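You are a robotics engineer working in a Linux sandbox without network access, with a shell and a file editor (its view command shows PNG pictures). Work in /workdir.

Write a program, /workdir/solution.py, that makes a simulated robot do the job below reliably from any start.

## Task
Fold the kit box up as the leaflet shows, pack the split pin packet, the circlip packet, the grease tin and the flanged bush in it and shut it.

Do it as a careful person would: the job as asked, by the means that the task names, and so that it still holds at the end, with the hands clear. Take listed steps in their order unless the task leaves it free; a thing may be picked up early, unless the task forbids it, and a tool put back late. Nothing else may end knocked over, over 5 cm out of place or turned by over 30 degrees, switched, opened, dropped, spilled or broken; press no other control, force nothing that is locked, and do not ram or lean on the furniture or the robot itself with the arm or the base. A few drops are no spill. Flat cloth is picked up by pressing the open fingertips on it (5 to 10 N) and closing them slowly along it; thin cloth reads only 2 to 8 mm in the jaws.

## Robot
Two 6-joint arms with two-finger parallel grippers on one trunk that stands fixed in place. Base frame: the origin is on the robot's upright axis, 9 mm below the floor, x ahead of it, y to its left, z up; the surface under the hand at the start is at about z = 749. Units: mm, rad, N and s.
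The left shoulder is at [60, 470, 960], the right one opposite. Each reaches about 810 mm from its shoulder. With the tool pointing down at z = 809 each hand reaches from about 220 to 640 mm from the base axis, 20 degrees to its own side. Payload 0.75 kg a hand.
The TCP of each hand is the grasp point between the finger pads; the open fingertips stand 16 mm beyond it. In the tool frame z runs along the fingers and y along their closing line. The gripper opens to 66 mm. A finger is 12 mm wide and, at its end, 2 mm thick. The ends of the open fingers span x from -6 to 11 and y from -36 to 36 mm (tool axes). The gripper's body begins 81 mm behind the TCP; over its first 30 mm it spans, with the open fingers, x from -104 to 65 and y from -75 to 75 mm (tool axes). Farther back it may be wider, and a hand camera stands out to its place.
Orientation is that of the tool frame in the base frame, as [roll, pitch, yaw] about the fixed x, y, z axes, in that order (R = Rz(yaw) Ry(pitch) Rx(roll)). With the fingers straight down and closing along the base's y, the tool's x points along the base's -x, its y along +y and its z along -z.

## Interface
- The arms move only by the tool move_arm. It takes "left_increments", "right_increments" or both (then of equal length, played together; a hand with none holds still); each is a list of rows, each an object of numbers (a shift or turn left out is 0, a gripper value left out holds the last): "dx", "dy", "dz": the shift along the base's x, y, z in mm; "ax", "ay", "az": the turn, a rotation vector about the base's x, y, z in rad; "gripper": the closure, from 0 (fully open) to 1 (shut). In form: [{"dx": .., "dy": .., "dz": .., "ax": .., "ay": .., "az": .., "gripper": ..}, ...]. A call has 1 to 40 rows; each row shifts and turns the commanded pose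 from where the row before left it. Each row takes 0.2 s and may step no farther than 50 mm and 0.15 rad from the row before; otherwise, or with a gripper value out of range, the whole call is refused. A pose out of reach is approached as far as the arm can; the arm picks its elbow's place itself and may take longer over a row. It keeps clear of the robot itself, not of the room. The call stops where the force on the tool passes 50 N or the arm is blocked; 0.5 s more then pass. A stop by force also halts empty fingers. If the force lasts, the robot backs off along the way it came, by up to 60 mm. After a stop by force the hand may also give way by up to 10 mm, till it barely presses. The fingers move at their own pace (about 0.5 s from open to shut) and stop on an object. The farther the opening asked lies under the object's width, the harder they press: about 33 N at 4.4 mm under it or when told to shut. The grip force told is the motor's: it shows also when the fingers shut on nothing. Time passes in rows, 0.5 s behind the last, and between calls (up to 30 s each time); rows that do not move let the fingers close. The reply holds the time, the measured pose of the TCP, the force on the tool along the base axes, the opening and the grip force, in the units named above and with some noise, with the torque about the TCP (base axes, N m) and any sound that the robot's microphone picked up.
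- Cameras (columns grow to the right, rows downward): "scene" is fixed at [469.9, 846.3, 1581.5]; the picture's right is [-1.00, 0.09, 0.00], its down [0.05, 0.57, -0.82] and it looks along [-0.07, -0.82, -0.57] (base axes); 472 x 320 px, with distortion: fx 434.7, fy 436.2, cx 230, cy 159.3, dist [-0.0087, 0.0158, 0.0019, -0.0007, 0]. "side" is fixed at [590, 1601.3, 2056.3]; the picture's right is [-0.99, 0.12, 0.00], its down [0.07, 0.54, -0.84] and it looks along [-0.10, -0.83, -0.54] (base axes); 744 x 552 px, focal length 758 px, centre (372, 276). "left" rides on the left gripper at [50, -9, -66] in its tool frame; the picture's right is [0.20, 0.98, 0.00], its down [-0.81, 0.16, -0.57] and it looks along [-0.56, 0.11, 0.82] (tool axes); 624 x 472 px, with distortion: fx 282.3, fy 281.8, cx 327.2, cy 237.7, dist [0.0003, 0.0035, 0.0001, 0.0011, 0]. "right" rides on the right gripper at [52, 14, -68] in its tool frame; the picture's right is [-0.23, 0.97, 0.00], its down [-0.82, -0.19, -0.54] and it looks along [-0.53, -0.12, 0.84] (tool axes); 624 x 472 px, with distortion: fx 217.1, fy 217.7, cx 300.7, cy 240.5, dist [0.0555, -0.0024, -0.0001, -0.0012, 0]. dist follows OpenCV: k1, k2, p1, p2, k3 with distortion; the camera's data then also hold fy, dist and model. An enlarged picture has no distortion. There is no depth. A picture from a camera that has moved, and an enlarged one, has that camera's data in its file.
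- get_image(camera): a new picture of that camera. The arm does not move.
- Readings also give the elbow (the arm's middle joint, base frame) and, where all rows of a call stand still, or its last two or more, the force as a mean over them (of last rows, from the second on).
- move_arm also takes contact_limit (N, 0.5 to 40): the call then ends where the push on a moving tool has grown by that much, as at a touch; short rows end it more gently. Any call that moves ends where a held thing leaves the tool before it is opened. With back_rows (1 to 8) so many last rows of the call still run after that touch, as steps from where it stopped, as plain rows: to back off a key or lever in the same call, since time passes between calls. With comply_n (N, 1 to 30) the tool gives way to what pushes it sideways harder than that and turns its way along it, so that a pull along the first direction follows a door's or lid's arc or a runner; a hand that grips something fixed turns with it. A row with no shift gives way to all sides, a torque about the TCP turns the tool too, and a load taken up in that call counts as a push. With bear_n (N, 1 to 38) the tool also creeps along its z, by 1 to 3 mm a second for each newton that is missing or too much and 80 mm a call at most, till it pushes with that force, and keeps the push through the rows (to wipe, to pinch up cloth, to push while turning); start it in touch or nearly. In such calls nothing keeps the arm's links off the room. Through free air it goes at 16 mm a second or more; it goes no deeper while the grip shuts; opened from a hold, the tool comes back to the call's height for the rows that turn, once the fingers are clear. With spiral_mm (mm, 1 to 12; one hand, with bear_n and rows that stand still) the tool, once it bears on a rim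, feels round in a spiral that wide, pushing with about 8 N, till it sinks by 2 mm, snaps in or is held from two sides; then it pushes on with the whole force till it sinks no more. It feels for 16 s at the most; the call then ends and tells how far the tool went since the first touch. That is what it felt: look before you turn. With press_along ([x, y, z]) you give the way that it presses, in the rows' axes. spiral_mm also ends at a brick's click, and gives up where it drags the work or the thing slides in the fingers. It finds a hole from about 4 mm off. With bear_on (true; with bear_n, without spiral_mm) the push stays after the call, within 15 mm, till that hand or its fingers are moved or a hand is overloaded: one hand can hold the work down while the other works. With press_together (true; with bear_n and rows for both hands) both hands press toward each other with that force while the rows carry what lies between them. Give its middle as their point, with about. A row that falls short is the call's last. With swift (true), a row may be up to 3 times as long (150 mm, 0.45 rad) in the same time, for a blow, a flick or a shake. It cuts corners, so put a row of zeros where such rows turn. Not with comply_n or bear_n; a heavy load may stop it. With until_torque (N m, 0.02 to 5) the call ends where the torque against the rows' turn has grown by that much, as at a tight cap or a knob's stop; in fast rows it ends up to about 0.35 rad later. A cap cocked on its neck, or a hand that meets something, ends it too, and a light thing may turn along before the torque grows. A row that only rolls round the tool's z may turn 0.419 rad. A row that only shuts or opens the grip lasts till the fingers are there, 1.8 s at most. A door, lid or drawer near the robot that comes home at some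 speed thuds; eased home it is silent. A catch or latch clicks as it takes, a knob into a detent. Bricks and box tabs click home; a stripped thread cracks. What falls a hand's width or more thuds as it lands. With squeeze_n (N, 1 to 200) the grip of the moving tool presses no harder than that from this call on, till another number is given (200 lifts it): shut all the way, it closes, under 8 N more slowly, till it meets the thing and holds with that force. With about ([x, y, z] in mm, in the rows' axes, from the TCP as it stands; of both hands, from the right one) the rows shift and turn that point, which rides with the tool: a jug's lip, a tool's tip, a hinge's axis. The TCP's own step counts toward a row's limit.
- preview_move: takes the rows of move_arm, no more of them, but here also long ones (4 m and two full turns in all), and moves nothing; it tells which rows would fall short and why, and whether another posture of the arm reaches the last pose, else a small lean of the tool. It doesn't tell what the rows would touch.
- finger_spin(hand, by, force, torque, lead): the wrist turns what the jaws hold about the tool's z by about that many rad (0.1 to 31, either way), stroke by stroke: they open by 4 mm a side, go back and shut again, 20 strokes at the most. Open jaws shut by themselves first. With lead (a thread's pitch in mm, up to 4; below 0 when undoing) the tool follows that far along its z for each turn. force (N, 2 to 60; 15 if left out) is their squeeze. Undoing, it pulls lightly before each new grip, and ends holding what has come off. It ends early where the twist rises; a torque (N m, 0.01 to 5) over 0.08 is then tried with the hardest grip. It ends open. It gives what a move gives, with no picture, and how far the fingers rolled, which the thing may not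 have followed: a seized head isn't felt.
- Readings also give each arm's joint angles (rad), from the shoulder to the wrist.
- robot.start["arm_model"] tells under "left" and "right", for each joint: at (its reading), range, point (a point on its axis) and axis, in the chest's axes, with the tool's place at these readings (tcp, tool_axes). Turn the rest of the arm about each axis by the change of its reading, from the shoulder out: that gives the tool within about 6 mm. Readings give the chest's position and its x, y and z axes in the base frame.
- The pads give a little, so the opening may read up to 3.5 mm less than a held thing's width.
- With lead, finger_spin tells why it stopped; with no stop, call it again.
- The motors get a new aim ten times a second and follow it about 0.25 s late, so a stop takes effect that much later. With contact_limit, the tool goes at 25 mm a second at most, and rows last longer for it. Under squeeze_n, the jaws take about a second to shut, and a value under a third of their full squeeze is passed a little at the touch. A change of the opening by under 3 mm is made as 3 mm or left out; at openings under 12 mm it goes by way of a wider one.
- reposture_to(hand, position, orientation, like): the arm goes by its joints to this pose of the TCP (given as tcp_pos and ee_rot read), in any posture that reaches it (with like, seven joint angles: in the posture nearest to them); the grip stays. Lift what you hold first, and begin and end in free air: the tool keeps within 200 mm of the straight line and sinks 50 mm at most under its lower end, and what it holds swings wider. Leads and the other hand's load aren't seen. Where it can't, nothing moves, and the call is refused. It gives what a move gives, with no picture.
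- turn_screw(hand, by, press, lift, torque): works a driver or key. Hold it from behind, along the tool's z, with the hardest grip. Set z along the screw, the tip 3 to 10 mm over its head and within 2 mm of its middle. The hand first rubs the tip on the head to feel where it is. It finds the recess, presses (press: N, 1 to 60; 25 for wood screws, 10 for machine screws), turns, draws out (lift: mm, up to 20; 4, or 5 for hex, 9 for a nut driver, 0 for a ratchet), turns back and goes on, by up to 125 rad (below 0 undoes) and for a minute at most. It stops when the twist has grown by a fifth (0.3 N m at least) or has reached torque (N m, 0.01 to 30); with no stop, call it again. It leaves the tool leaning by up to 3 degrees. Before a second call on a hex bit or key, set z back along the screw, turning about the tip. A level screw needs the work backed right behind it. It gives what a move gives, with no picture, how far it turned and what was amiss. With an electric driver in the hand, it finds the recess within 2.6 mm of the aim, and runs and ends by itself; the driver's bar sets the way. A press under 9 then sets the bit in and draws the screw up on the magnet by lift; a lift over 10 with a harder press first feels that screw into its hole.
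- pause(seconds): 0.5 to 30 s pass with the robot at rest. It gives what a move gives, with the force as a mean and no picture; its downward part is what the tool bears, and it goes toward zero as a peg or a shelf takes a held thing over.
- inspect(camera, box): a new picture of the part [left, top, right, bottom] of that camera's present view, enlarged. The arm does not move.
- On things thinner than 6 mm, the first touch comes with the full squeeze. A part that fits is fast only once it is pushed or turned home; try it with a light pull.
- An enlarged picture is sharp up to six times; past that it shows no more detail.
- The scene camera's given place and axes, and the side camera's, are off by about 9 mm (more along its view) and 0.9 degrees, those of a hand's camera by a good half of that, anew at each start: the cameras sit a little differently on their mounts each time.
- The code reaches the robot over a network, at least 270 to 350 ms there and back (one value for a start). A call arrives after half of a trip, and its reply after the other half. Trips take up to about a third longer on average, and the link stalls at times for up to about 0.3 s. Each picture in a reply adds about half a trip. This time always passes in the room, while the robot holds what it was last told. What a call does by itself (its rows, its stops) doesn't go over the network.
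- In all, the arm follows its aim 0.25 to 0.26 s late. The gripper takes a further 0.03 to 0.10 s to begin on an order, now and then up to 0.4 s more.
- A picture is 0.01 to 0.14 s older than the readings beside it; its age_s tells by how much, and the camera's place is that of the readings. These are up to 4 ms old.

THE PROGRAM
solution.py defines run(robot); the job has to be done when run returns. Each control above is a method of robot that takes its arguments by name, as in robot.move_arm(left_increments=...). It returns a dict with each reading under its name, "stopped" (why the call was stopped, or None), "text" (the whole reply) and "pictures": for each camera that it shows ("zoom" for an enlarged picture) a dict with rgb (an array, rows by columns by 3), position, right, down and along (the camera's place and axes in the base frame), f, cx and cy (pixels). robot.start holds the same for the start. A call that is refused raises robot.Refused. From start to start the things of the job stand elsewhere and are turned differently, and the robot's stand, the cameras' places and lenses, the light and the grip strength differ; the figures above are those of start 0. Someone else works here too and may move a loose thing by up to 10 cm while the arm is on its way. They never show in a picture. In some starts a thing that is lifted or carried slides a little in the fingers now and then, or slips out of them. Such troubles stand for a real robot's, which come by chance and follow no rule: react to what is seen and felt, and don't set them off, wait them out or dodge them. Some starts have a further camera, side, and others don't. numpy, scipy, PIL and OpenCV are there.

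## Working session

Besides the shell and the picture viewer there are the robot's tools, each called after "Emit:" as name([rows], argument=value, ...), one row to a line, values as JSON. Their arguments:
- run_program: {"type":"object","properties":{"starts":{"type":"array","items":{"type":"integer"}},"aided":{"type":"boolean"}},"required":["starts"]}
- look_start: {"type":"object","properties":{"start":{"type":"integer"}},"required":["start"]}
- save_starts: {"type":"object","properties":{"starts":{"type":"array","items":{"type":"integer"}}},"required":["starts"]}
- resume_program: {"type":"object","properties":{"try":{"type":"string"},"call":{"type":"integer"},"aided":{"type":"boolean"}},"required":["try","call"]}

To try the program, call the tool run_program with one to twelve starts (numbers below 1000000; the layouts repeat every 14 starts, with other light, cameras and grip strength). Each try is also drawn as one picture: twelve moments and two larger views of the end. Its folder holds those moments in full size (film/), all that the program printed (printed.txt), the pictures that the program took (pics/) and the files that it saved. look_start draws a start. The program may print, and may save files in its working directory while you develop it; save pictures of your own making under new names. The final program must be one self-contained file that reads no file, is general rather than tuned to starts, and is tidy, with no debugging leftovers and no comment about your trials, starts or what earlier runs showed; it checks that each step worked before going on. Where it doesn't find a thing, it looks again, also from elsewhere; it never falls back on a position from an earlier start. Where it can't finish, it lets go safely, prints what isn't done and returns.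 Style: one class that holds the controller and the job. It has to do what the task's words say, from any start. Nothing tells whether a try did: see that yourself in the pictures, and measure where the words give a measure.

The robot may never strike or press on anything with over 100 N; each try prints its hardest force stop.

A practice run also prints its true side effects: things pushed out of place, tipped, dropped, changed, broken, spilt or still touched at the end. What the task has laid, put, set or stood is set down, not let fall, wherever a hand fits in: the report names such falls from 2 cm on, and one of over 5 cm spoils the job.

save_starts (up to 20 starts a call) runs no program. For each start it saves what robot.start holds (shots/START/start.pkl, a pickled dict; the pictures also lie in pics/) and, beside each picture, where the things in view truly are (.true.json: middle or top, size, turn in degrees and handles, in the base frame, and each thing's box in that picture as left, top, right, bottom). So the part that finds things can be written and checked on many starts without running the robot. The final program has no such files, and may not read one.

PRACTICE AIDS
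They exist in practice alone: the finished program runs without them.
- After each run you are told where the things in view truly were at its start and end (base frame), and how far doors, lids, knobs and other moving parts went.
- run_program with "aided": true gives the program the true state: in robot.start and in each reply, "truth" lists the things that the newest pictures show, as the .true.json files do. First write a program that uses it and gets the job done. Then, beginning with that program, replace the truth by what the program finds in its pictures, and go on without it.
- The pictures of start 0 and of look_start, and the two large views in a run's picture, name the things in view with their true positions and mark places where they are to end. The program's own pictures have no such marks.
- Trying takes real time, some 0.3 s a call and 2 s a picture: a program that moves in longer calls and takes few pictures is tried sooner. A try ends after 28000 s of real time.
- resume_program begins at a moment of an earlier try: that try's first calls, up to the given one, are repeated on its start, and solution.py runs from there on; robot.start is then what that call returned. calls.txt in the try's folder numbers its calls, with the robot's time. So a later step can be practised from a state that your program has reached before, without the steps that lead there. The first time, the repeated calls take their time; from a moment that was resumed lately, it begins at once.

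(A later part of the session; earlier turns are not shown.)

```bash
cd /workdir; cat dev/core.py
```

```text
"""Folds the kit box, packs the four parts from the tray into it and shuts it.

The arms and the cameras are first calibrated on the flat blank. From then on a model of the card is
fitted to new pictures after each move, and a step is begun anew till that model shows it done. Each
step is rehearsed first, and the box is slid to where the hands have room for it.

Lengths are in mm and forces in N; joint angles are in rad, folds and the hands' leans in degrees.
"""
import collections
import contextlib
import copy
import itertools
import re

import cv2
import numpy as np
from scipy.ndimage import map_coordinates
from scipy.optimize import least_squares
from scipy.signal import fftconvolve
from scipy.spatial import ConvexHull
from scipy.spatial.transform import Rotation

inv, norm, rad = np.linalg.inv, np.linalg.norm, np.radians
deg = np.degrees  # dev
EX, EY, EZ = np.eye(3)


def rx(a):
    c, s = np.cos(a), np.sin(a)
    return np.array([[1, 0, 0], [0, c, -s], [0, s, c]])


def ry(a):
    c, s = np.cos(a), np.sin(a)
    return np.array([[c, 0, s], [0, 1, 0], [-s, 0, c]])


def rz(a):
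    c, s = np.cos(a), np.sin(a)
    return np.array([[c, -s, 0], [s, c, 0], [0, 0, 1]])


def turn(vector):
    return cv2.Rodrigues(np.array(vector, float))[0]


def turn_of(matrix):
    return Rotation.from_matrix(matrix).as_rotvec()


def pose(rotation=None, place=(0, 0, 0)):
    frame = np.eye(4)
    frame[:3, 3] = place
    if rotation is not None:
        frame[:3, :3] = rotation
    return frame


def put(frame, points):
    return np.asarray(points, float) @ frame[:3, :3].T + frame[:3, 3]


def unit(vector):
    vector = np.asarray(vector, float)
    return vector / np.maximum(norm(vector, axis=-1, keepdims=True), 1e-9)


def heading(frame):
    return np.arctan2(frame[1, 0], frame[0, 0])


def blend(first, second, share):
    swing = turn(share * turn_of(second[:3, :3] @ first[:3, :3].T))
    return pose(swing @ first[:3, :3], first[:3, 3] + share * (second[:3, 3] - first[:3, 3]))


def lattice(spans, step):
    axes = [np.linspace(low, high, int(np.ceil((high - low) / step)) + 1) for low, high in spans]
    return np.stack(np.meshgrid(*axes, indexing='ij'), -1).reshape(-1, len(spans))


def sample(image, pixels):
    return map_coordinates(image, [pixels[..., 1], pixels[..., 0]], order=1, mode='constant')


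# The arms. Joint angles are mirrored for the left arm so that both share one model.
HANDS = {'left': -1, 'right': 1}
OTHER = {'left': 'right', 'right': 'left'}
UPPER_ARM, FOREARM, HAND = np.array([59.55, 0, 300]), 300.0, 199.8
LOW = np.array([-3.05, -1.81, 0.25, -3.05, -1.83, -3.05])
HIGH = np.array([3.05, 1.22, 3.10, 3.05, 2.19, 3.05])
GIVE = np.array([18, 4, 4, 40, 15, 40]) * 1e-3         # rad per N m
TIP = pose(place=(4.2, 0, 16))                         # the fingertips in the tool frame
OPEN = 66.0
FINGER = np.array([(x, y, z) for z, xs, ys in (
    (16, (-2, 10), (0, 2)), (-32, (-18, 21), (3, 22)), (-50, (-25, 29), (5, 26)),
    (-62, (-25, 27), (5, 26)), (-80, (-20, 15), (5, 26))) for x in xs for y in ys], float)
FINGER_FACES = np.unique(ConvexHull(FINGER).equations.round(3), axis=0)
BLOCKS = np.array([((-38, 32), (-75, 75), (-112, -81)), ((-106, -30), (-25, 25), (-135, -84)),
                   ((-32, 32), (-38, 38), (-225, -110)), ((36, 68), (-32, 32), (-92, -56))], float)
BALL = 34 * np.r_[np.eye(3), -np.eye(3), unit(list(itertools.product((1, -1), repeat=3)))]
PLATFORM = lattice([(-200, 184), (-620, 620), (772, 838)], 2000)
SHELL = np.concatenate([lattice(block, 30) for block in BLOCKS])

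# The blank, in its own frame: x to the right, y toward the lid, z up from the bench.
# Each panel: its parent, a point on its crease, the crease's axis and its outline.
CARD = 3.0
BENCH = 742.0                                          # a first guess; the cameras measure it


def both_halves(half):
    return half + [(-x, y) for x, y in reversed(half)]


PANELS = {
    'floor': (None, None, None, both_halves([(101.5, -71.5), (101.5, 71.5)])),
    'front': ('floor', (0, -71.5), -EX, both_halves([(103, -120.7), (103, -77.5), (101.5, -71.5)])),
    'top': ('front', (0, -120.7), -EX, both_halves([(99, -127.7), (99, -120.7)])),
    'inner': ('top', (0, -127.7), -EX, both_halves(
        [(39, -174.8), (41, -177.7), (71, -177.7), (73, -174.8), (96.4, -174.8), (99, -127.7)])),
    'back': ('floor', (0, 71.5), EX, both_halves([(101.3, 71.5), (101.3, 120.7)])),
    'lid': ('back', (0, 120.7), EX, both_halves([(97, 120.7), (97, 254.2)])),
    'flap': ('lid', (0, 254.2), EX, both_halves([(92.4, 254.2), (80.3, 294.3)])),
}
for _s in (1, -1):
    for _name, _parent, _point, _axis, _outline in (
            ('side', 'floor', (101.5, 0), -_s * EY,
             [(101.5, -68.2), (150.7, -68.2), (150.7, 68.2), (101.5, 68.2)]),
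            ('front ear', ('side', _s), (126.7, -68.2), -EX,
             [(104.5, -128.4), (138.8, -128.4), (148.7, -108.3), (148.7, -68.2), (104.5, -68.2)]),
            ('back ear', ('side', _s), (126.7, 68.2), EX,
             [(104.5, 68.2), (148.7, 68.2), (148.7, 104.3), (138.8, 124.5), (104.5, 124.5)]),
            ('wing', 'lid', (97, 187), -_s * EY,
             [(97, 126.8), (104.2, 128), (113.4, 133.7), (122.6, 144.1), (130.6, 157.1),
              (137.8, 171.3), (137.8, 231.2), (97, 247.3)])):
        PANELS[_name, _s] = (_parent, (_s * _point[0], _point[1]), _axis,
                             [(_s * x, y) for x, y in _outline][::_s])
CREASES = [name for name in PANELS if name != 'floor']


def rim_points():
    """Points round each panel: its number, the place, the way out, and the number of the panel creased there."""
    for number, (name, panel) in enumerate(PANELS.items()):
        ring = np.pad(panel[3], ((0, 0), (0, 1)))
        for a, b in zip(ring, np.roll(ring, -1, 0)):
            length, way = norm(b - a), unit(b - a)
            out = np.cross(way, EZ)
            crease = sum(k for k, (parent, point, axis, _) in enumerate(PANELS.values())
                         if k and (parent == name or k == number) and abs(axis @ way) > .99
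                         and abs((a[:2] - point) @ out[:2]) < 1)
            for along in np.linspace(2.5, length - 2.5, int(length / 5) + 1) if length > 8 else ():
                yield number, a + along * way, out, crease


RIMS = [np.array(column) for column in zip(*rim_points())]
BOUNDS = np.array([np.resize(ConvexHull(panel[3]).equations, (8, 3)) for panel in PANELS.values()])


class Core:
    """Controller."""
    squeeze = 200                           # the limit of the grip, in N
    dry = False                             # a rehearsal, in which the robot does not move
    clicked = False                         # the tabs were heard to click home

    def __init__(self, robot):
        self.robot = robot
        self.now = robot.start
        self.faults = RuntimeError, ValueError, cv2.error, robot.Refused
        chest = np.array(robot.start['chest position'])
        self.shoulder = {h: chest + robot.start['arm_model'][h]['point'][1] for h in HANDS}
        self.zero = {h: np.zeros(6) for h in HANDS}          # true joint angles less the readings
        self.mount = {}                                      # each hand camera in its tool frame
        self.aim = {h: pose(place=8 * EZ) @ self.reading(h) for h in HANDS}      # the commanded pose
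        self.drift = {h: np.zeros(6) for h in HANDS}         # the way each joint last moved
        self.push = {h: np.zeros(3) for h in HANDS}
        self.width = {h: self.now[h + '_gripper_width'] for h in HANDS}
        self.goal = {h: self.joints(h) for h in HANDS}
        self.lag, self.lag_spread = {}, {}
        for hand in HANDS:
            self.lag[hand] = np.r_[np.zeros(6), 2.5, 2, 6, 1.5, 3, 4, 2, 4, 2, 1.4, np.zeros(6)]
            spread = np.r_[3, 3, 4, 15, 15, 8, .5, .5, 5, 1, 2, 2, 1, 2, 1, .4, np.ones(6)]
            self.lag_spread[hand] = np.diag(spread ** 2)
            self.mount[hand] = inv(self.reading(hand)) @ self.lens_pose(robot.start['pictures'][hand])
        self.fixed = {name: self.lens_pose(shot) for name, shot in robot.start['pictures'].items()
                      if name not in HANDS}
        self.lens = {name: dict(shot, rgb=None, size=np.array(shot['rgb'].shape[1::-1]))
                     for name, shot in robot.start['pictures'].items()}
        self.rest = {'left': np.array([-.55, -.2, 1.85, 0, 1.45, 0]), 'right': np.array([.3, -.2, 1.85, 0, 1.45, 0])}
        self.box = None
        self.fold = dict.fromkeys(CREASES, 0.0)

    # ------------------------------------------------------------------ kinematics

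    def chain(self, hand, q):
        """The joints' axes, a point on each axis, and the tool frame."""
        waist = rz(q[0])
        elbow = self.shoulder[hand] + waist @ ry(q[1]) @ UPPER_ARM
        fore = waist @ ry(q[1] + q[2]) @ rz(q[3])
        wrist = elbow + FOREARM * fore[:, 2]
        tool = fore @ ry(q[4]) @ rz(q[5])
        axes = np.array([EZ, waist[:, 1], waist[:, 1], fore[:, 2], fore[:, 1], tool[:, 2]])
        points = np.array([self.shoulder[hand]] * 2 + [elbow] + [wrist] * 3)
        return axes, points, pose(tool, wrist + HAND * tool[:, 2])

    def solve(self, hand, tool, near):
        """The joint angles nearest to `near` for a tool frame; out of reach, the stretched arm."""
        wrist = tool[:3, 3] - HAND * tool[:3, 2] - self.shoulder[hand]
        upper, crank = norm(UPPER_ARM), np.arctan2(UPPER_ARM[0], UPPER_ARM[2])
        bend = np.arccos(np.clip((wrist @ wrist - upper ** 2 - FOREARM ** 2) / (2 * upper * FOREARM), -1, 1))
        lean = (np.arctan2(np.hypot(*wrist[:2]), wrist[2])
                - np.arctan2(FOREARM * np.sin(bend), upper + FOREARM * np.cos(bend)))
        waist = np.arctan2(wrist[1], wrist[0])
        m = (rz(waist) @ ry(lean + bend)).T @ tool[:3, :3]
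        q = np.array([waist, lean - crank, bend + crank, np.arctan2(m[1, 2], m[0, 2]),
                      np.arccos(np.clip(m[2, 2], -1, 1)), np.arctan2(m[2, 1], -m[2, 0])])
        if near is None:
            return q
        flipped = q + [0, 0, 0, np.pi, -2 * q[4], np.pi]
        options = [near + (x - near + np.pi) % (2 * np.pi) - np.pi for x in (q, flipped)]
        return min(options, key=lambda x: np.abs(x - near).sum())

    def reading(self, hand):
        """The tool frame as the motors tell it."""
        return pose(Rotation.from_euler('xyz', self.now[hand + '_ee_rot']).as_matrix(),
                    self.now[hand + '_tcp_pos'])

    def joints(self, hand):
        """The joint readings, refined by the tool's pose, which is told more finely."""
        if self.dry:
            return self.goal[hand]
        s = HANDS[hand]
        told = np.delete(self.now[hand + '_joint angles'], 2) * [s, 1, 1, s, 1, s]
        tool = self.reading(hand)
        axes, points, model = self.chain(hand, told)
        miss = np.r_[(tool[:3, 3] - model[:3, 3]) / .1, turn_of(tool[:3, :3] @ model[:3, :3].T) / 1e-3]
        slope = np.r_[np.cross(axes, model[:3, 3] - points).T / .1, axes.T / 1e-3]
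        return told + np.linalg.solve(slope.T @ slope + np.eye(6) / 7e-4 ** 2, slope.T @ miss)

    def tip_at(self, hand, q):
        return self.chain(hand, q + self.zero[hand])[2] @ TIP

    def joints_for(self, hand, tip, near):
        zero = self.zero[hand]
        return self.solve(hand, tip @ inv(TIP), None if near is None else near + zero) - zero

    def tip(self, hand):
        """Where the fingertips truly are."""
        return self.tip_at(hand, self.joints(hand))

    def wanted(self, hand):
        """Where the fingertips were last sent."""
        return self.tip_at(hand, self.goal[hand])

    # ------------------------------------------------------------------ motion

    def lag_terms(self, hand, q, drift, relief=0):
        """Maps the lag model (aim offset, sag, friction, local rest) to each joint's lag in rad."""
        axes, points, tool = self.chain(hand, q)
        weights = ((1, .79, .27 * points[1] + .73 * points[2]), (2, .73, .37 * points[2] + .63 * points[3]),
                   (5, .96, put(tool, (-15, 0, -106))))
        load = np.zeros(6)
        for last, mass, place in weights:
            load[:last + 1] += (np.cross(place - points, -9.81e-3 * mass * EZ) * axes).sum(1)[:last + 1]
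        slope = np.r_[np.cross(axes, tool[:3, 3] - points).T * 1e-3, axes.T * .2]
        offset = np.linalg.solve(slope.T @ slope + 1e-4 * np.eye(6), slope.T) * [1, 1, 1, .2, .2, .2]
        return 1e-3 * np.c_[offset, np.diag(load)[:, [1, 2, 4]], -np.diag(drift),
                            -np.eye(6)[1] * drift * np.abs(load - relief), np.eye(6)]

    def learn_lag(self, hand, travel):
        """Kalman update of the lag model from an arm at rest in free air."""
        q = self.joints(hand)
        terms = self.lag_terms(hand, q, self.drift[hand])
        axes, points, tool = self.chain(hand, q)
        slope = np.r_[np.cross(axes, tool[:3, 3] - points).T / .6, axes.T / 4e-3]
        miss = slope @ (q - self.solve(hand, self.aim[hand], q) - terms @ self.lag[hand])
        terms = slope @ terms
        spread = self.lag_spread[hand]
        spread[-6:, -6:] += np.diag([1, 2, 3, 2, 2, 2]) ** 2 * min(1, .1 + 3 * travel)
        gain = spread @ terms.T @ inv(terms @ spread @ terms.T + np.eye(6))
        self.lag[hand] = self.lag[hand] + gain @ miss
        self.lag_spread[hand] = spread - gain @ terms @ spread
        self.advance(hand, self.lag[hand][:6] * np.repeat((1, 1e-3), 3))
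        self.lag[hand][:6] = 0

    def advance(self, hand, step):
        self.aim[hand] = pose(turn(step[3:]) @ self.aim[hand][:3, :3], self.aim[hand][:3, 3] + step[:3])

    def row(self, hand, q, push, width):
        """The rows that bring the joints to q, with the fingertips pushing as asked."""
        self.drift[hand] = np.clip(self.drift[hand] + (q - self.goal[hand]) / 8e-4, -1, 1)
        self.goal[hand], self.push[hand], self.width[hand] = q, push, width
        axes, points, tool = self.chain(hand, q)
        torque = np.cross(axes, (tool @ TIP)[:3, 3] - points) @ push * 1e-3
        order = q - self.lag_terms(hand, q, self.drift[hand], torque) @ self.lag[hand] + GIVE * torque
        aim, last = self.chain(hand, order)[2], self.aim[hand]
        step = np.r_[aim[:3, 3] - last[:3, 3], turn_of(aim[:3, :3] @ last[:3, :3].T)]
        step /= max(1, norm(step[:3]) / 45, norm(step[3:]) / .14)
        self.advance(hand, step)
        row = dict(zip(('dx', 'dy', 'dz', 'ax', 'ay', 'az'), step.tolist()))
        return dict(row, gripper=float(np.clip(1 - width / OPEN, 0, 1)))

    def play(self, tracks, free=True):
        """Plays one list of (joints, push, width) for each hand, a row for each entry."""
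        if self.dry:
            for hand, track in tracks.items():
                self.goal[hand], self.push[hand], self.width[hand] = track[-1]
            return
        before, length, done = dict(self.goal), max(map(len, tracks.values())), 0
        while done < length:
            count = -(-(length - done) // -(-(length - done) // 40))
< truncated lines 311-435 >
... * np.array([1.25, .85])
            frame = np.r_[np.clip(middle - reach, 0, lens['size'] - 40), np.clip(middle + reach, 30, lens['size'] - 2)]
            shot = dict(self.robot.inspect(camera=camera, box=[int(v) for v in frame])['pictures']['zoom'])
        shot['name'] = camera
        if camera in HANDS:
            shot['q'] = self.joints(camera)
            shot['pose'] = self.chain(camera, shot['q'] + self.zero[camera])[2] @ self.mount[camera]
        else:
            shot['pose'] = self.fixed[camera]
        image = shot['rgb'].astype('f4')
        shot['tan'] = cv2.GaussianBlur(image[..., 0] - image[..., 2], (0, 0), .8)
        shot['hue'] = cv2.GaussianBlur(shot['tan'] / (image.sum(2) + 60), (0, 0), 1.5)
        shot['light'] = np.log(cv2.GaussianBlur(image.sum(2), (0, 0), .7) + 30)
        hidden, lumps = np.zeros(image.shape[:2], 'u1'), [PLATFORM] * (camera not in HANDS)
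        for hand in HANDS:
            arm = self.hulls(hand, self.joints(hand), self.now[hand + '_gripper_width'])
            lumps += arm[:2] if hand == camera else arm
        for lump in lumps:
            lump = put(inv(shot['pose']), lump)
            if lump[:, 2].max() > 20:
                lump[:, 2] = np.maximum(lump[:, 2], 3)
                corners = np.clip(self.pixels(shot, lump), -2e4, 2e4).astype('i4')
                cv2.fillConvexPoly(hidden, cv2.convexHull(corners), 1)
        hidden[[0, -1]] = hidden[:, [0, -1]] = 1
        shot['free'] = 1 - cv2.dilate(hidden, np.ones((9, 9))).astype('f4')
        return shot

    def seen_on(self, shot, layer, points):
        """A layer of a picture at points in the room, and whether they are in sight."""
        local = put(inv(shot['pose']), points)
        spots = self.pixels(shot, local)
        return sample(shot[layer], spots), (sample(shot['free'], spots) > .99) & (local[..., 2] > 0)

    def search(self, shots, layer, contrast, points, ways, spans, yaws, step, order=1, taken=()):
        """The level pose at which a layer falls off most along `ways` at `points`, and the share that does.

        With order 2 a rise counts as much as a fall. `taken` lists places and radii that are left out."""
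        xs, ys = (np.arange(low, high, step) for low, high in spans)
        fields = {}
        for level in np.unique(points[:, 2]):
            grid = np.stack(np.meshgrid(xs, ys, level, indexing='ij'), -1)[:, :, 0]
            total, count = 0, 0
            for shot in shots:
                view, sight = self.seen_on(shot, layer, grid)
                sight = cv2.erode(sight.astype('u1'), np.ones((5, 5)))
                slope = -np.tensordot([1, 1j], np.gradient(cv2.GaussianBlur(view, (0, 0), .8)), 1)
                total, count = total + sight * (slope / np.hypot(np.abs(slope), contrast)) ** order, count + sight
            fields[level] = total / np.maximum(count, len(shots) ** .5)
        size, best = int(norm(points[:, :2], axis=1).max() / step) + 1, (-1, None)
        for yaw in yaws:
            cells = size - np.rint((points @ rz(yaw).T)[:, :2] / step).astype(int)
            weights = np.conj((ways @ rz(yaw).T)[:, :2] @ [1, 1j]) ** order / len(points)
            score = 0
            for level, field in fields.items():
                kernel, own = np.zeros((2 * size + 1,) * 2, complex), points[:, 2] == level
                np.add.at(kernel, tuple(cells[own].T), weights[own])
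                score = score + fftconvolve(field, kernel, 'same').real
            for place, radius in taken:
                score[np.hypot(xs[:, None] - place[0], ys - place[1]) < radius] = -1
            if score.max() > best[0]:
                i, j = np.unravel_index(score.argmax(), score.shape)
                best = score.max(), pose(rz(yaw), (xs[i], ys[j], 0))
        return best

    # ------------------------------------------------------------------ the card in pictures

    @staticmethod
    def frames(fold):
        """Takes each panel from the flat blank to its folded place."""
        frames = {'floor': np.eye(4)}
        for name in CREASES:
            parent, point, axis, _ = PANELS[name]
            swing, point = turn(axis * rad(fold[name])), np.array([*point, CARD / 2])
            frames[name] = frames[parent] @ pose(swing, point - swing @ point)
        return frames

    @staticmethod
    def hits(frames, eye, points):
        """How far along each ray from the eye (1 at its point) the card is first met."""
        back = inv(list(frames.values()))[:, :3].astype('f4')
        start, rays = back @ np.r_[eye, 1][:, None].astype('f4'), back[..., :3] @ (points - eye).T.astype('f4')
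        share = (np.clip(start[:, 2:], 0, CARD) - start[:, 2:]) / (rays[:, 2:] + 1e-9)
        bounds = BOUNDS.astype('f4')
        inside = (bounds[..., :2] @ (start + share * rays)[:, :2] < .5 - bounds[..., 2:]).all(1)
        return np.where(inside & (share[:, 0] > 0), share[:, 0], np.inf).min(0)

    def rims(self, shot, box, fold, skip=1):
        """Where a face of the card should be seen to end: panel, flat point, way out, and if no card lies behind."""
        frames, eye = self.frames(fold), put(inv(box), shot['pose'][:3, 3])
        owner, flat, outward, crease = (column[::skip] for column in RIMS)
        sight = (inv(list(frames.values())) @ np.r_[eye, 1])[owner, :3] - flat
        flat, far = flat + CARD * (sight[:, 2:] > 0) * EZ, norm(sight, axis=1)
        local = put(inv(shot['pose']) @ box, self.folded(frames, owner, flat))
        angle = np.r_[90, list(fold.values())][crease]
        keep = (np.abs(sight[:, 2]) > .15 * far) & (local[:, 2] > .48 * far) & (angle > 15)
        cut = (crease == 0) & (CARD * (sight * outward).sum(1) * shot['f'] > 1.5 * far ** 2)
        owner, flat, outward, far, cut = owner[keep], flat[keep], outward[keep], far[keep], cut[keep]
        probes = np.concatenate([self.folded(frames, owner, flat + way * outward) for way in (-2, 0, 3, 7)])
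        behind = (self.hits(frames, eye, probes).reshape(4, -1) - 1) * far
        alone = np.isinf(behind[2:]).all(0)
        keep = (behind[:2] > -2).all(0) & (cut | (behind[2:] > 10).all(0))
        return owner[keep], flat[keep], outward[keep], alone[keep]

    @staticmethod
    def folded(frames, owner, flat):
        """Where points of the flat blank lie once their panels are folded."""
        stack = np.array(list(frames.values()))[owner]
        return np.einsum('nij,nj->ni', stack[:, :3, :3], flat) + stack[:, :3, 3]

    def match(self, shot, box, fold, reach, skip=1):
        """Looks across each expected rim, `reach` pixels either way, for the end of the face's colour."""
        owner, flat, outward, _ = self.rims(shot, box, fold, skip)
        frames, view = self.frames(fold), inv(shot['pose']) @ box
        spot, ahead, beyond = self.pixels(shot, put(view, [self.folded(frames, owner, flat + way)
                                                           for way in (0, outward @ rz(np.pi / 2), outward)]))
        across = unit((ahead - spot)[:, ::-1] * [1, -1])
        across *= np.sign((across * (beyond - spot)).sum(1))[:, None]
        steps = np.arange(-reach - 1, reach + 1.1, .5)
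        line = spot[:, None] + across[:, None] * steps[:, None]
        tan, light, free = (sample(shot[layer], line) for layer in ('tan', 'light', 'free'))
        shade = np.abs(light[:, :-2] - light[:, 2:])
        fall = np.maximum(tan[:, :-2] - tan[:, 2:], 10 * shade / np.hypot(shade, .12)) * (free[:, 1:-1] > .99)
        peak = (fall * (1 - .5 * (steps[1:-1] / (reach + 1)) ** 2))[:, 1:-1].argmax(1) + 1
        a, b, c = (fall[np.arange(len(spot)), peak + k] for k in (-1, 0, 1))
        shift = steps[peak + 1] + np.clip(.25 * (a - c) / np.minimum(a - 2 * b + c, -1e-6), -.5, .5)
        sought = sample(shot['free'], spot) > .99
        found = sought & (b > 3) & (b >= a) & (b >= c)
        return dict(owner=owner[found], flat=flat[found], across=across[found], sought=owner[sought], strength=b[found],
                    spot=(spot + across * shift[:, None])[found])

    def misses(self, shot, found, view, frames):
        """How many pixels each matched rim lies from where a model puts it."""
        model = self.pixels(shot, put(view, self.folded(frames, found['owner'], found['flat'])))
        return ((model - found['spot']) * found['across']).sum(1)

    def align(self, shot, slack):
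        """The camera's pose from the flat blank, starting up to `slack` rad off."""
        _, flat, outward, _ = self.rims(shot, self.box, self.fold, 2)
        view, frames = inv(shot['pose']) @ self.box, self.frames(self.fold)
        grid = np.arange(-slack, slack + 1e-6, 4 / shot['f'])
        swings = Rotation.from_rotvec(list(itertools.product(grid, grid, np.linspace(-.6, .6, 5) * slack))).as_matrix()
        inner, outer = (self.pixels(shot, put(view, flat + d * outward) @ swings.transpose(0, 2, 1)) for d in (-4, 4))
        score = (np.clip(sample(shot['hue'], inner) - sample(shot['hue'], outer), -.06, .06)
                 * sample(shot['free'], inner) * sample(shot['free'], outer)).sum(1)
        shot['pose'] = shot['pose'] @ pose(swings[score.argmax()].T)
        for reach in (10, 5, 3, 2):
            found, start = self.match(shot, self.box, self.fold, reach), shot['pose']

            def moved(x):
                return start @ pose(turn(x[:3] / 200), x[3:])
            fit = least_squares(lambda x: np.r_[self.misses(shot, found, inv(moved(x)) @ self.box, frames), x * .03],
                                np.zeros(6), loss='cauchy', f_scale=reach / 5)
            shot['pose'] = moved(fit.x)
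        shot['weight'] = np.linalg.cholesky(inv(.4 * inv(fit.jac.T @ fit.jac + 1e-4 * np.eye(6)) + .1 * np.eye(6))).T
        good = (np.abs(fit.fun[:-6]) < .8).sum()
        return good > 50 and good > (.6 if shot['name'] in HANDS else .5) * len(found['sought'])

    # ------------------------------------------------------------------ calibration

    def find_blank(self):
        """The flat blank's rough pose, from whichever camera shows it best."""
        _, flat, outward, _ = self.rims(dict(pose=pose(rx(np.pi), (0, 0, 5e3)), f=1), np.eye(4), self.fold)
        for waist in (None, .5, .9, .2):
            if waist is not None:
                self.swing('right', np.array([waist, -.2, 1.5, 0, 1.75, 0]))
            finds = []
            for camera in ('right', *self.fixed):
                shot = self.shoot(camera)
                finds.append((*self.search([shot], 'hue', .01, flat * [1, 1, 0] + BENCH * EZ, outward,
                                           ((-100, 900), (-750, 500)), rad(np.arange(0, 360, 4)), 8), shot))
            for share, place, shot in sorted(finds, key=lambda find: -find[0]):
                self.box = place @ pose(place=BENCH * EZ)
                if share > .25 and self.align(shot, .06):
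                    print('blank', shot['name'], round(share, 2))  # dev
                    return
        raise RuntimeError('the blank is not to be seen')

    def viewpoints(self, hand, count):
        """Postures that look at the blank and between them pin down the joints' zero errors."""
        random, middle = np.random.default_rng(0), put(self.box, (0, 40, 0))
        bearing = np.arctan2(*(middle - self.shoulder[hand])[1::-1])
        options = []
        for _ in range(4000):
            lean = turn((random.uniform(-.7, .7), random.uniform(-.9, .35), 0))
            tool = rz(bearing) @ lean @ rz(random.uniform(-1.7, 1.7)) @ ry(np.pi)
            sight = tool @ self.mount[hand][:3, :3] @ unit((0, -.35, 1))
            place = middle - sight * random.uniform(200, 340) - tool @ self.mount[hand][:3, 3]
            q = self.solve(hand, pose(tool, place), None)
            wrist = place - HAND * tool[:, 2]
            if (q[1] < 1.1 and .55 < q[2] < 2.9 and .45 < q[4] < 2 and abs(q[3]) < 1.3 and abs(q[5]) < 2
                    and sight[2] < -.6 and place[2] > middle[2] + 110 and min(place[0], wrist[0]) > 260
                    and put(inv(self.box), wrist)[1] < 200):
                axes, points, frame = self.chain(hand, q)
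                eye = put(frame, self.mount[hand][:3, 3])
                axes, points = np.r_[axes, tool.T, [EZ]], np.r_[points, [eye] * 3, [middle]]
                slope = np.c_[np.r_[np.cross(axes, eye - points).T, 200 * axes.T] * .03,
                              np.r_[np.c_[tool, np.eye(3)], np.zeros((3, 6))] * 5]
                options.append((q, slope.T @ slope))
                if len(options) == 150:
                    break
        known, chosen = np.eye(16), []
        for _ in range(min(count, len(options))):
            q, gain = options.pop(int(np.argmax([np.linalg.slogdet(known + gain)[1] for _, gain in options])))
            known = known + gain
            chosen.append(q)
        return sorted(chosen, key=lambda q: q[5])

    def calibrate(self):
        """Finds the joints' zero errors, the cameras' seats and the blank's pose in one fit."""
        told, rough, views, shots = dict(self.mount), self.box, [], []
        spread = np.r_[np.tile([.03, .015, .02, .05, .05, .05, .008, .008, .008, 4, 4, 4], 2), .1, 30, 30, 20]

        def unpack(x):
            x = x * spread
            for k, hand in enumerate(HANDS):
                own = x[12 * k:12 * k + 12]
                self.zero[hand], self.mount[hand] = own[:6], told[hand] @ pose(turn(own[6:9]), own[9:])
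            self.box = rough @ pose(rz(x[24]), x[25:])

        def errors(x):
            unpack(x)
            parts = [x]
            for hand, q, seen, weight in views:
                gap = inv(self.box @ seen) @ self.chain(hand, q + self.zero[hand])[2] @ self.mount[hand]
                parts.append(weight @ np.r_[200 * turn_of(gap[:3, :3]), gap[:3, 3]])
            return np.concatenate(parts)

        x = np.zeros(len(spread))
        for hand in ('right', 'left'):
            for q in self.viewpoints(hand, 9):
                self.swing(hand, q, width=OPEN)
                self.wait(.5)
                shot = self.shoot(hand)
                shots.append(shot)
                slack = np.interp(sum(view[0] == hand for view in views), (0, 1, 3, 4), (.22, .14, .14, .05))
                if self.align(shot, slack):
                    views.append((hand, shot['q'], inv(self.box) @ shot['pose'], shot['weight']))
                    x = least_squares(errors, x, loss='soft_l1', f_scale=2, max_nfev=15).x
                    unpack(x)
            self.swing(hand, self.rest[hand])
            if sum(view[0] == hand for view in views) < 4:
                raise RuntimeError(f'the {hand} camera has too few views of the blank')
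        misfits = norm(errors(x)[len(x):].reshape(-1, 6), axis=1)
        print('calibration', len(views), np.round(misfits, 1), np.abs(x).max().round(1))  # dev
        if np.percentile(misfits, 80) > 8 or misfits[-1] > 15 or np.abs(x).max() > 6:
            raise RuntimeError('the views of the blank do not agree')
        return shots
```

```bash
cd /workdir; sed -n 1,480p dev/job.py
```

```text
from see import *

# The job.
RIGHT, LEFT = 'right', 'left'
FRONT = ('front', 'top', 'inner')
NOTHING = np.zeros((0, 3))
AMPLE = 18                                             # more room than this counts for no more
HOOK = 44                                              # the opening with which the hook's way is planned
FRONT_EARS = {('front ear', 1): 90, ('front ear', -1): 90}
BACK_EARS = {('back ear', 1): 90, ('back ear', -1): 90}
PINCHED = {'front': 90, 'top': 68, 'inner': 111, **FRONT_EARS}
LOCKED = {'front': 90, 'top': 86, 'inner': 94, ('side', 1): 89, ('side', -1): 89, **FRONT_EARS}
# Ways to catch a flat edge, for pads that grip better or worse: lean, squeeze, share of the push, pull.
KNACKS = (-2.3, 10, 1.08, 4), (-2.1, 8, 1.35, 7), (-2.8, 14, 1.35, 7), (-1.9, 6, 1.2, 5)
SLOTS = (0, 32), (0, -23), (-54, 5), (54, 5)           # places in the box: two round parts, two packets
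INSIDE = 'box', 'heap'
Step = collections.namedtuple('Step', 'title action wishes done')


def ray(angle):
    return np.array([np.cos(rad(angle)), 0, np.sin(rad(angle))])


def held(point, lean=0, flip=1, slant=0):
    """Fingertips at a point, closing along x, leaning toward x and slanting toward y (degrees)."""
    return pose(ry(rad(lean)) @ rx(rad(-slant)) @ np.c_[flip * EY, flip * EX, -EZ], point)


def raised(tip, height):
    return pose(place=(0, 0, height)) @ tip


def backed(tip, way):
    return tip @ pose(place=(0, 0, -way))


def ranked(*choices):
    """All combinations of the choices, each a dict of value and cost, the cheapest first."""
    return sorted(((sum(c[v] for c, v in zip(choices, values)), values) for values in itertools.product(*choices)),
                  key=lambda entry: entry[0])


def costs(values, rate=0, best=0):
    return {value: rate * abs(value - best) if rate else 0 for value in values}


def off_platform(points):
    return np.maximum(points[:, 0] - 185, points[:, 2] - 845).min()


FLIPS, ALONG_SIDE = costs((1, -1)), costs((-45, -20, 0, 20, 45), .05)


class Job(See):
    things = NOTHING                        # points on the tray and the leaflet
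    spare = AMPLE                           # the least room that the planned moves leave
    attempt = 0                             # how often the present step has been begun before
    squared = ()                            # the sides that have been set upright
    taken = None                            # the part last grasped

    # ------------------------------------------------------------------ room

    def crease(self, name, along=0, fold=None):
        """A frame on a crease: x runs out over the flat panel, z stands on its parent's inner face."""
        parent, point, axis, _ = PANELS[name]
        out = np.cross(EZ, axis)
        return (self.box @ self.frames({**self.fold, **(fold or {})})[parent]
                @ pose(np.c_[out, -axis, EZ], np.r_[point, CARD / 2] + along * np.abs(axis)))

    def pointing(self, hand, place, lean, swivel, roll):
        """The tool's axes when it leans toward its own shoulder, or `swivel` degrees off that way."""
        bearing = np.arctan2(*(self.shoulder[hand] - place)[1::-1]) + rad(swivel)
        return rz(bearing) @ ry(rad(lean)) @ rz(rad(roll - swivel)) @ rx(np.pi)

    def arm_cloud(self, hand, q=None, width=None):
        """Points on a hand and its forearm."""
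        _, points, tool = self.chain(hand, (self.goal[hand] if q is None else q) + self.zero[hand])
        finger = FINGER + (self.width[hand] if width is None else width) / 2 * EY
        return np.concatenate([put(tool, np.r_[SHELL, finger, finger * [1, -1, 1]]),
                               *(spot + BALL for spot in np.linspace(points[2], points[3], 8))])

    def card_cloud(self, without=(), fold=None):
        """Points on the panels that stand off the bench."""
        frames = self.frames({**self.fold, **(fold or {})})
        cloud = np.concatenate([
            put(frames[name], lattice([*zip(np.min(panel[3], 0), np.max(panel[3], 0)), (1.5, 1.5)], 12))
            for name, panel in PANELS.items() if name not in without])
        return put(self.box, cloud[cloud[:, 2] > 9])

    def room(self, hand, q, width, rigid, card):
        """What an arm's posture has to spare, in about mm: to its limits, the platform, the bench, things and card."""
        rooms = [60 * min(*(q - LOW), *(HIGH - q)) - 2, 60 * (q[4] - .15)]
        if min(rooms) > -1:
            _, points, tool = self.chain(hand, q + self.zero[hand])
            finger = FINGER + width / 2 * EY
            shell = put(tool, np.concatenate([SHELL, finger, finger * [1, -1, 1]]))
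            height = shell[:, 2] - self.box[2, 3]
            rooms += [2 * (height[:len(SHELL)].min() - 3), 10 * (height.min() + 4), off_platform(shell)]
            if rooms[-1] < 30:              # the robot itself keeps clear of the platform by its readings
                rooms.append(off_platform(put(self.chain(hand, q)[2], SHELL)) + 8)
        least = min(min(rooms), 4 * min(rooms))
        for cloud, margin in ((rigid, 8), (card, -3)):
            if len(cloud) and least > -4:
                way = unit(points[3] - points[2])
                along = np.clip((cloud - points[2]) @ way, 0, FOREARM)
                gap = norm(cloud - points[2] - along[:, None] * way, axis=1).min() - 34
                local = (cloud - tool[:3, 3]) @ tool[:3, :3]
                local = local[(np.abs(local - (-19, 0, -105)) < (115, 105, 150)).all(1)]
                if len(local):
                    outside = np.maximum(BLOCKS[:, None, :, 0] - local, local - BLOCKS[:, None, :, 1])
                    local[:, 1] = np.abs(local[:, 1]) - width / 2
                    gap = min(gap, (norm(np.maximum(outside, 0), axis=2) + np.minimum(outside.max(2), 0)).min(),
                              (local @ FINGER_FACES[:, :3].T + FINGER_FACES[:, 3]).max(1).min())
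                least = min(least, gap - margin)
        return least

    def mind_platform(self, folds, margin=-6):
        """The card's points on its way through these folds, which must stay clear of the robot's platform."""
        sweep = np.concatenate([self.card_cloud(fold=fold) for fold in folds])
        gap = sweep[:, 0].min() - PLATFORM[:, 0].max() - margin
        if gap < -4:
            raise RuntimeError('the card would meet the platform')
        self.spare = min(self.spare, gap)
        return sweep

    def check_grip(self, hand, low, high):
        if not self.dry and not low < self.now[hand + '_gripper_width'] < high:
            raise RuntimeError(f'the {hand} hand has no hold')

    def postures(self, hand, tips, q=None):
        for tip in tips:
            q = self.joints_for(hand, tip, q)
            yield q

    def choose(self, hand, path, options, width=OPEN, rigid=None, card=(), need=-4):
        """The option whose path has the most room for its cost; `rigid` may hold a cloud for each of its poses."""
        rigid = self.arm_cloud(OTHER[hand]) if rigid is None else rigid
        clouds = [np.r_[self.things, cloud] for cloud in (rigid if isinstance(rigid, list) else [rigid])]
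        if self.attempt:
            extras = np.random.default_rng(self.attempt).uniform(0, 2, len(options))
            options = sorted(((cost + extra, option) for (cost, option), extra in zip(options, extras)),
                             key=lambda entry: entry[0])
        best, found = -np.inf, None
        for cost, option in options:
            least = AMPLE
            if least - cost <= best:
                break
            for q, cloud in zip(self.postures(hand, path(*option)), itertools.cycle(clouds)):
                least = min(least, self.room(hand, q, width, cloud, card))
                if least <= max(best + cost, need):
                    break
            else:
                best, found, tightest = least - cost, option, least
        if found is None:
            raise RuntimeError(f'the {hand} hand has no room')
        self.note('choose', hand[0], found, round(tightest))
        self.spare = min(self.spare, tightest)
        return found

    def route(self, hand, tip, height):
        """A way up and across till over a fingertip pose, clear of everything, or None."""
        rigid, card = np.r_[self.things, self.arm_cloud(OTHER[hand])], self.card_cloud()
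        here, last = self.wanted(hand), self.joints_for(hand, tip, None)
        best, tips, rigid = -np.inf, None, np.r_[rigid, card]
        for cost, (level, detour) in ranked(costs((70, 100, 140, 190, 250), .017), costs((0, .5, 1), 4)):
            if 12 - cost <= best:
                break
            level += self.box[2, 3]
            up, over = raised(here, max(level - here[2, 3], 0)), raised(tip, max(level - tip[2, 3], height))
            a = np.clip(self.joints_for(hand, up, self.goal[hand]), LOW + .04, HIGH - .04)
            b = self.joints_for(hand, over, last)
            shares = np.linspace(0, 1, 13)[:, None]
            across = a + shares * (b - a) + 4 * detour * shares * (1 - shares) * (self.rest[hand] - (a + b) / 2)
            least = min(12, *(self.room(hand, q, OPEN, rigid, ()) for q in across))
            if least > -5 and least - cost > best:
                best, tips = least - cost, [self.tip_at(hand, q) for q in across]
        return tips

    def reach(self, hand, tip, width, height=40):
        """Goes up, across and down to a fingertip pose."""
        tips = self.route(hand, tip, height)
        if tips is None:
            raise RuntimeError(f'the {hand} hand has no free way')
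        self.move(hand, *tips, speed=170, push=(0, 0, 0), width=(self.width[hand], width))
        self.move(hand, tip, speed=70)
        self.settle(hand)

    def lift(self, hand, height=60):
        self.move(hand, raised(self.wanted(hand), 4), speed=20, push=(0, 0, 0), free=False)
        self.withdraw(hand, raised(self.wanted(hand), height))

    def swept(self, hand, tips, width):
        return np.concatenate([self.arm_cloud(hand, q, width) for q in self.postures(hand, tips)])

    def stand(self, hand, spots, width, rigid=None, card=None):
        """Where the fingertips can stand on the flat card: level if open, and not so flat that they dig in."""
        def path(spot, lean, swivel, roll):
            place = put(self.box, (*spot, CARD))
            axes = self.pointing(hand, place, lean, swivel, roll + swivel)
            tip = pose(axes, place + (5 * abs(axes[2, 0]) + 2 * abs(axes[2, 1])) * EZ)
            return [tip, raised(tip, 35), raised(tip, 70)]
        options = ranked(spots, costs((0, 15, 25, 35, 45, 55), .1), costs(range(-90, 91, 30), .02),
                         costs((0, 180) if width else (-135, -90, -45, 0, 45, 90, 135), .01))
        options = [(cost, way) for cost, way in options if np.tan(rad(way[1])) * abs(np.sin(rad(way[3]))) < .72]
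        return path(*self.choose(hand, path, options, width, rigid, self.card_cloud() if card is None else card))[0]

    def press(self, hand, tip, width, force=14):
        self.reach(hand, raised(tip, 6), width)
        self.move(hand, tip, speed=15, push=(0, 0, -force))
        self.ease(hand)

    def ease(self, hand, most=33):
        """Lessens a hand's push so that its reading stays well under the force stop."""
        if not self.dry and self.now[hand + '_force'][2] > most + 2:
            self.move(hand, push=self.push[hand] * most / self.now[hand + '_force'][2])

    def shift(self, target):
        """Drags the flat blank to a new place under the open fingertips."""
        spots = {(x, y): norm((x, y - 40)) / 20 for x in (-40, 0, 40) for y in (0, 40, 95, 150)}
        tip = self.stand(RIGHT, spots, OPEN)
        end = target @ inv(self.box) @ tip
        self.press(RIGHT, tip, OPEN)
        way = unit(end[:3, 3] - tip[:3, 3])
        self.move(RIGHT, push=4 * way - 14 * EZ)
        self.move(RIGHT, end, speed=30)
        self.tell('dragged', RIGHT)
        self.move(RIGHT, pose(place=(self.tip(RIGHT) - end)[:3, 3] * [1, 1, 0]) @ end, speed=30, push=-14 * EZ)
        self.lift(RIGHT)
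        self.look(place=target)

    # ------------------------------------------------------------------ flat panels

    def span(self, name, foot, lean, width, flip, along, slant):
        """One fingertip stands on a panel's parent; the other lies farther out, raised by the lean."""
        low = CARD / 2 + 5 * abs(np.sin(rad(slant))) * np.cos(rad(lean)) + 2 * np.sin(rad(max(lean, 0)))
        return self.crease(name, along) @ held(np.array([foot, 0, low]) + width / 2 * ray(lean), -lean, flip, slant)

    def catch(self, name, length, foot, way):
        """Stands astride a flat panel and takes its edge off the bench; the inner finger has to bear on the card."""
        lean, squeeze, weight, pull = KNACKS[self.attempt % len(KNACKS)]
        downs = [self.span(name, foot, share * lean, length - foot, *way) for share in (1, .74, .48)]
        self.squeeze = 200
        self.reach(RIGHT, raised(downs[0], 5), OPEN)
        for down in downs:
            if self.pressing(RIGHT):
                self.move(RIGHT, raised(down, 6), speed=20, push=(0, 0, 0), free=False)
                self.move(RIGHT, width=OPEN, free=False)
            self.move(RIGHT, down, speed=10, push=-12 * EZ)
            self.tell('down', RIGHT)
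            self.move(RIGHT, width=length - foot - 2)
            self.move(RIGHT, push=-np.clip(42 - self.now['right_force'][2], 12, 24) * EZ)
            self.tell('caught', RIGHT)
            if self.dry or self.now['right_grasp_force'] > 1.5:
                break
        self.ease(RIGHT, 30)
        push, self.squeeze = weight * self.push[RIGHT] - pull * self.crease(name)[:3, 0], squeeze
        self.move(RIGHT, self.span(name, foot, 2, length - foot, *way), speed=4, push=push, width=length)
        self.tell('raised', RIGHT)
        return push

    def prise(self, name, length, alongs, top=36):
        """Raises a flat panel by its edge: one finger stands on its parent, the other draws the edge in."""
        foot = length - 58

        def path(*way):
            return [self.span(name, foot, lean, 58 + foot * lean / 90, *way) for lean in np.linspace(0, top, 6)]
        way = self.choose(RIGHT, path, ranked(FLIPS, alongs, costs(range(-20, 21, 10), .2)),
                          card=self.card_cloud([name]))
        tips, push, raised_by = path(*way), self.catch(name, length, foot, way), 0
        for part, squeeze, most in ((tips[1:3], 14, 40), (tips[3:4], 14, 30), (tips[4:], 8, 26)):
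            self.squeeze = min(self.squeeze, squeeze)
            self.move(RIGHT, *part, speed=12, push=push * min(1, most / norm(push)), width=length)
            self.tell('prised', RIGHT)
            raised_by += 7.7 * (self.dry or self.now['right_grasp_force'] > 2.5)
        back = [self.span(name, foot, lean, OPEN - 2, *way) for lean in (*np.linspace(top, 20, 4), 0)]
        self.move(RIGHT, push=-8 * EZ)
        self.move(RIGHT, tips[-1], back[0], speed=7, width=(length - foot / 2, OPEN), push=-3 * EZ)
        self.move(RIGHT, *back[1:-1], speed=30)
        self.move(RIGHT, raised(back[-2], 8), speed=20, push=(0, 0, 0))
        self.move(RIGHT, raised(back[-1], 50))
        self.look({name: raised_by})

    def undercut(self, name, length, alongs):
        """Raises a panel too slippery to prise: its edge rides up one finger, then the other presses its parent."""
        stages = ((8, -.8, 5, 0, 8), (0, -.8, 5, 0, 8), (0, 10, 3, 0, 8), (0, 10, 3, 22, 8), (-3, 30, 24, 22, 0),
                  (-17, 15, 3, 0, 0), (-20, 1.5, 0, 0, 0), (-14, 6, 0, 0, 0), (6, 12, 0, 0, 0))

        def path(flip, along, side):
            return [self.crease(name, along) @ pose(rz(-side * rad(twist)), (length + x, 0, z))
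                    @ held(-OPEN / 2 * ray(-lean), lean, flip, side * slant)
                    for x, z, lean, slant, twist in stages]
        tips = path(*self.choose(RIGHT, path, ranked(FLIPS, alongs, FLIPS), card=self.card_cloud([name])))
        inward = -self.crease(name)[:3, 0]
        self.press(RIGHT, tips[0], OPEN, 3)
        self.move(RIGHT, tips[1], speed=10, push=8 * inward - 4 * EZ)
        self.move(RIGHT, *tips[2:5], speed=25, push=np.outer((8, 8, 5.5), inward))
        self.tell('undercut', RIGHT)
        self.move(RIGHT, *tips[5:7], speed=25, push=3 * inward - np.outer((3, 12), EZ))
        self.tell('undercut', RIGHT)
        self.move(RIGHT, *tips[7:], speed=20, push=np.zeros((2, 3)), free=False)
        self.lift(RIGHT)
        self.look({name: 23})

    def bend(self, name, length, final, alongs, then=()):
        """Takes a half raised panel by its faces and turns it about its crease."""
        angle = self.fold[name]
        depth = min(17, length * np.sin(rad(angle)) - 3)

        def closing(now, flip, along, slant, lean):
            skew = rad(90 - now - lean)
            width = depth * np.tan(skew) + CARD / np.cos(skew)
            point = length * ray(now) - depth * ray(90 - lean) - (width / 2 - 1) * ray(-lean)
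            return self.crease(name, along) @ held(point, lean, flip, slant), width

        def turning(fold, flip, along, slant):
            grip = held((length - depth) * ray(fold[name]), 90 - fold[name], flip, slant)
            return self.crease(name, along, fold) @ grip

        def path(*way):
            folds = [{name: now} for now in np.linspace(90 - way[3], final, 7)] + list(then)
            return [closing(angle, *way)[0]] + [turning(fold, *way[:3]) for fold in folds]
        options = ranked(FLIPS, alongs, costs(range(-30, 31, 10), .2), costs((10, 5, 0), .2, 10))
        moving = [key for key, panel in PANELS.items() if name in (key, panel[0])]
        way = self.choose(RIGHT, path, options, 20, card=self.card_cloud(moving))
        tips, widths = zip(*[closing(now, *way) for now in np.linspace(angle, 90 - way[3], 6)])
        self.squeeze = 30
        self.reach(RIGHT, tips[0], min(widths[0] + 20, OPEN))
        self.move(RIGHT, width=0, free=False)
        self.move(RIGHT, *tips[:2], speed=8, free=False)
        self.move(RIGHT, *tips[2:], speed=15, free=False)
        self.tell('pinched', RIGHT)
        self.check_grip(RIGHT, .9, 9)
        self.move(RIGHT, *path(*way)[2:8], speed=20, free=False)
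        self.tell('bent', RIGHT)
        return way[:3], length - depth

    def let_back(self, name, way, radius):
        """Holds a bent panel while its crease sets, and follows it as it springs back."""
        flip, along, slant = way
        tips = [self.crease(name, along) @ held(radius * ray(now), 90 - now, flip, slant)
                for now in np.linspace(132, 78, 5)]
        self.wait(4)
        self.move(RIGHT, *tips, speed=25, free=False)
        self.move(RIGHT, width=30, free=False)
        self.withdraw(RIGHT, backed(self.wanted(RIGHT), 45))
        self.look({name: 78})

    def overfold(self, name, alongs, foot, stages, seconds):
        """One finger stands on a panel's parent, the other bends the panel so far that it springs back square."""
        widths = [width for _, width in stages]

        def path(*way):
            return [self.span(name, foot, *stage, *way) for stage in stages]
        tips = path(*self.choose(RIGHT, path, ranked(FLIPS, alongs, costs(range(-20, 21, 10), .2)), 20,
                                 card=self.card_cloud([name])))
        self.squeeze = 200
        self.press(RIGHT, tips[0], OPEN, 16)
        self.tell('stood', RIGHT)
        self.move(RIGHT, *tips, speed=10, width=widths)
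        self.wait(seconds)
        self.tell('flat', RIGHT)
        self.move(RIGHT, *tips[::-1], speed=20, width=widths[::-1], push=-8 * EZ)
        self.lift(RIGHT, 70)

    def raise_side(self, name):
        self.mind_platform([{name: 25}, {name: 138}])
        self.clear(LEFT)
        if self.fold[name] < (19.5 if self.attempt else 15):
            self.prise(name, 49.2, ALONG_SIDE)
        if 15 <= self.fold[name] <= 67:
            self.let_back(name, *self.bend(name, 49.2, 138, ALONG_SIDE))

    def square_side(self, name):
        """Sets a raised side upright; its ears give way outward meanwhile."""
        self.mind_platform([{name: 90}, {name: 138}])
        self.clear(LEFT)
        self.overfold(name, ALONG_SIDE, -40, ((16, OPEN), (29, 55), (35, 43), (36, 32), (35, 24), (26, 21)), 4)
        self.squared = {*self.squared, name}
        self.look({name: 88, ('front ear', name[1]): -15, ('back ear', name[1]): -15})

    # ------------------------------------------------------------------ one hand holds, one pushes

    def pressing(self, hand):
        return self.push[hand][2] < -5

    def clear(self, hand, first=True):
        """Takes a hand off the card and to its rest; if the other hand is in its way, that one goes before it."""
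        if self.pressing(hand):
            self.lift(hand)
        if np.abs(self.goal[hand] - self.rest[hand]).max() > .05:
            rest = self.tip_at(hand, self.rest[hand])
            if first and self.route(hand, rest, 0) is None:
                self.clear(OTHER[hand], False)
            self.reach(hand, rest, self.width[hand], 0)

    def pair(self, hand, path, options, width, rigid, card, partner):
        """A way for one hand, and what `partner` chooses for the other beside it."""
        spare, plans = self.spare, []
        while len(plans) < 6 and all(plan[0] < 8 for plan in plans):
            self.spare, way = AMPLE, None
            try:
                way = self.choose(hand, path, options, width, rigid, card)
                other = partner([self.arm_cloud(hand, q, width) for q in self.postures(hand, path(*way))])
                plans.append((self.spare, way, other))
            except RuntimeError:
                plans += [(-np.inf, None, None)] * (2 if way else 6)
            options = [option for option in options if option[1] != way]
        least, way, other = max(plans, key=lambda plan: plan[0])
        self.spare = min(spare, least)
        if way is None:
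            raise RuntimeError('the hands have no room')
        return way, other

    def team_up(self, hand, path, options, width, spots, moving, folds, stance=0, later=NOTHING):
        """Chooses a way for one hand, and sets the other on the card where it is out of that way."""
        holder, card = OTHER[hand], self.card_cloud(moving)
        sweep = self.mind_platform(folds)
        if self.pressing(holder) and self.room(holder, self.goal[holder], stance, (), sweep) > 0:
            with contextlib.suppress(RuntimeError):
                return self.choose(hand, path, options, width, None, card, 5)
        way, stand = self.pair(hand, path, options, width, later, card,
                               lambda clouds: self.stand(holder, spots, stance, np.concatenate(clouds), sweep))
        self.clear(hand)
        if self.pressing(holder):
            self.lift(holder)
        self.press(holder, stand, stance, 25 if stance else 14)
        return way

    def fold_ear(self, name):
        """The left hand holds the blank down while the right turns an ear in."""
        side, start = ('side', name[1]), max(self.fold[name], self.fold[name] / 3)
        folds = [{name: angle, side: np.interp(angle, (0, 90), (min(self.fold[side] + 6, 88), 87))}
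                 for angle in np.linspace(start, 138, 9)]

        def path(flip, radius, slant):
            tips = [self.crease(name, 4 * name[1], fold) @ pose(ry(-rad(fold[name]))) for fold in folds]
            up = np.sign(tips[0][2, 1])
            grip = pose(rz(up * rad(slant)) @ np.c_[flip * up * EX, flip * EZ, -up * EY], radius * EX)
            tips = [tip @ grip for tip in tips]
            return [raised(tips[0], 50)] + tips + [raised(tips[5], 50)]
        corner = self.crease(name)[:3, 3]
        spots = {(x, y): max(0, 220 - norm(put(self.box, (x, y, 0)) - corner)) / 40
                 for x in (-80, -40, 0, 40, 80) for y in (-160, -100, -40, 30)}
        options = ranked(FLIPS, costs((40, 32), .3, 40), costs((0, 10, 20, 30), .12))
        tips = path(*self.team_up(RIGHT, path, options, 20, spots, [name, side], folds[::2]))[1:-1]
        self.squeeze = 30
        self.reach(RIGHT, tips[0], 40 - min(start, 0))
        self.move(RIGHT, width=0, free=False)
        self.check_grip(RIGHT, .9, 9)
        self.move(RIGHT, *tips[1:], speed=35, free=False)
        self.tell('ear', RIGHT)
        self.wait(4)
        self.move(RIGHT, *tips[-2:4:-1], speed=35, free=False)
        self.move(RIGHT, width=30, free=False)
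        self.withdraw(RIGHT, raised(self.wanted(RIGHT), 50))
        self.look({name: 80})

    def follow(self, tip):
        """Takes the box to have slid back or forth as far as the right hand stands off this pose."""
        self.box = self.box @ pose(place=EY * (self.box[:3, 1] @ (self.tip(RIGHT) - tip)[:3, 3]))

    def start_front(self):
        """Creases the front wall's top first: the right hand prises the edge up, the left sweeps it over."""
        points = 49.2 * EX + [(95, 0, 50), (59, 0, 9), (40, 0, 7), (31, 0, 20), (22, 0, 33), 41 * ray(64), 42 * ray(74)]

        def sweep(along, lean, slant, twist):
            return [self.crease('front', along) @ pose(rz(rad(twist)), point) @ held(-15 * ray(-lean), lean, 1, slant)
                    for point in points]

        def hold(*way):
            return [self.span('top', -6, lean, width, *way)
                    for lean, width in ((0, 60), (10, 59.4), (19, 58.8), (21, OPEN), (36, OPEN))]

        def partner(clouds):
            options = ranked(costs((-85, -60), .05, -85), costs((30, 40, 45, 50, 55), .2, 40),
                             costs(range(-40, 21, 10), .1), costs(range(-45, 16, 15), .1))
            rigid = [np.concatenate(clouds[::2]), *[np.r_[clouds[2], clouds[4]]] * 2, *clouds[4:] * 4]
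            return self.choose(LEFT, sweep, options, 30, rigid, card)
        card = self.card_cloud(FRONT)
        self.mind_platform([{'top': 25, 'inner': 10}])
```

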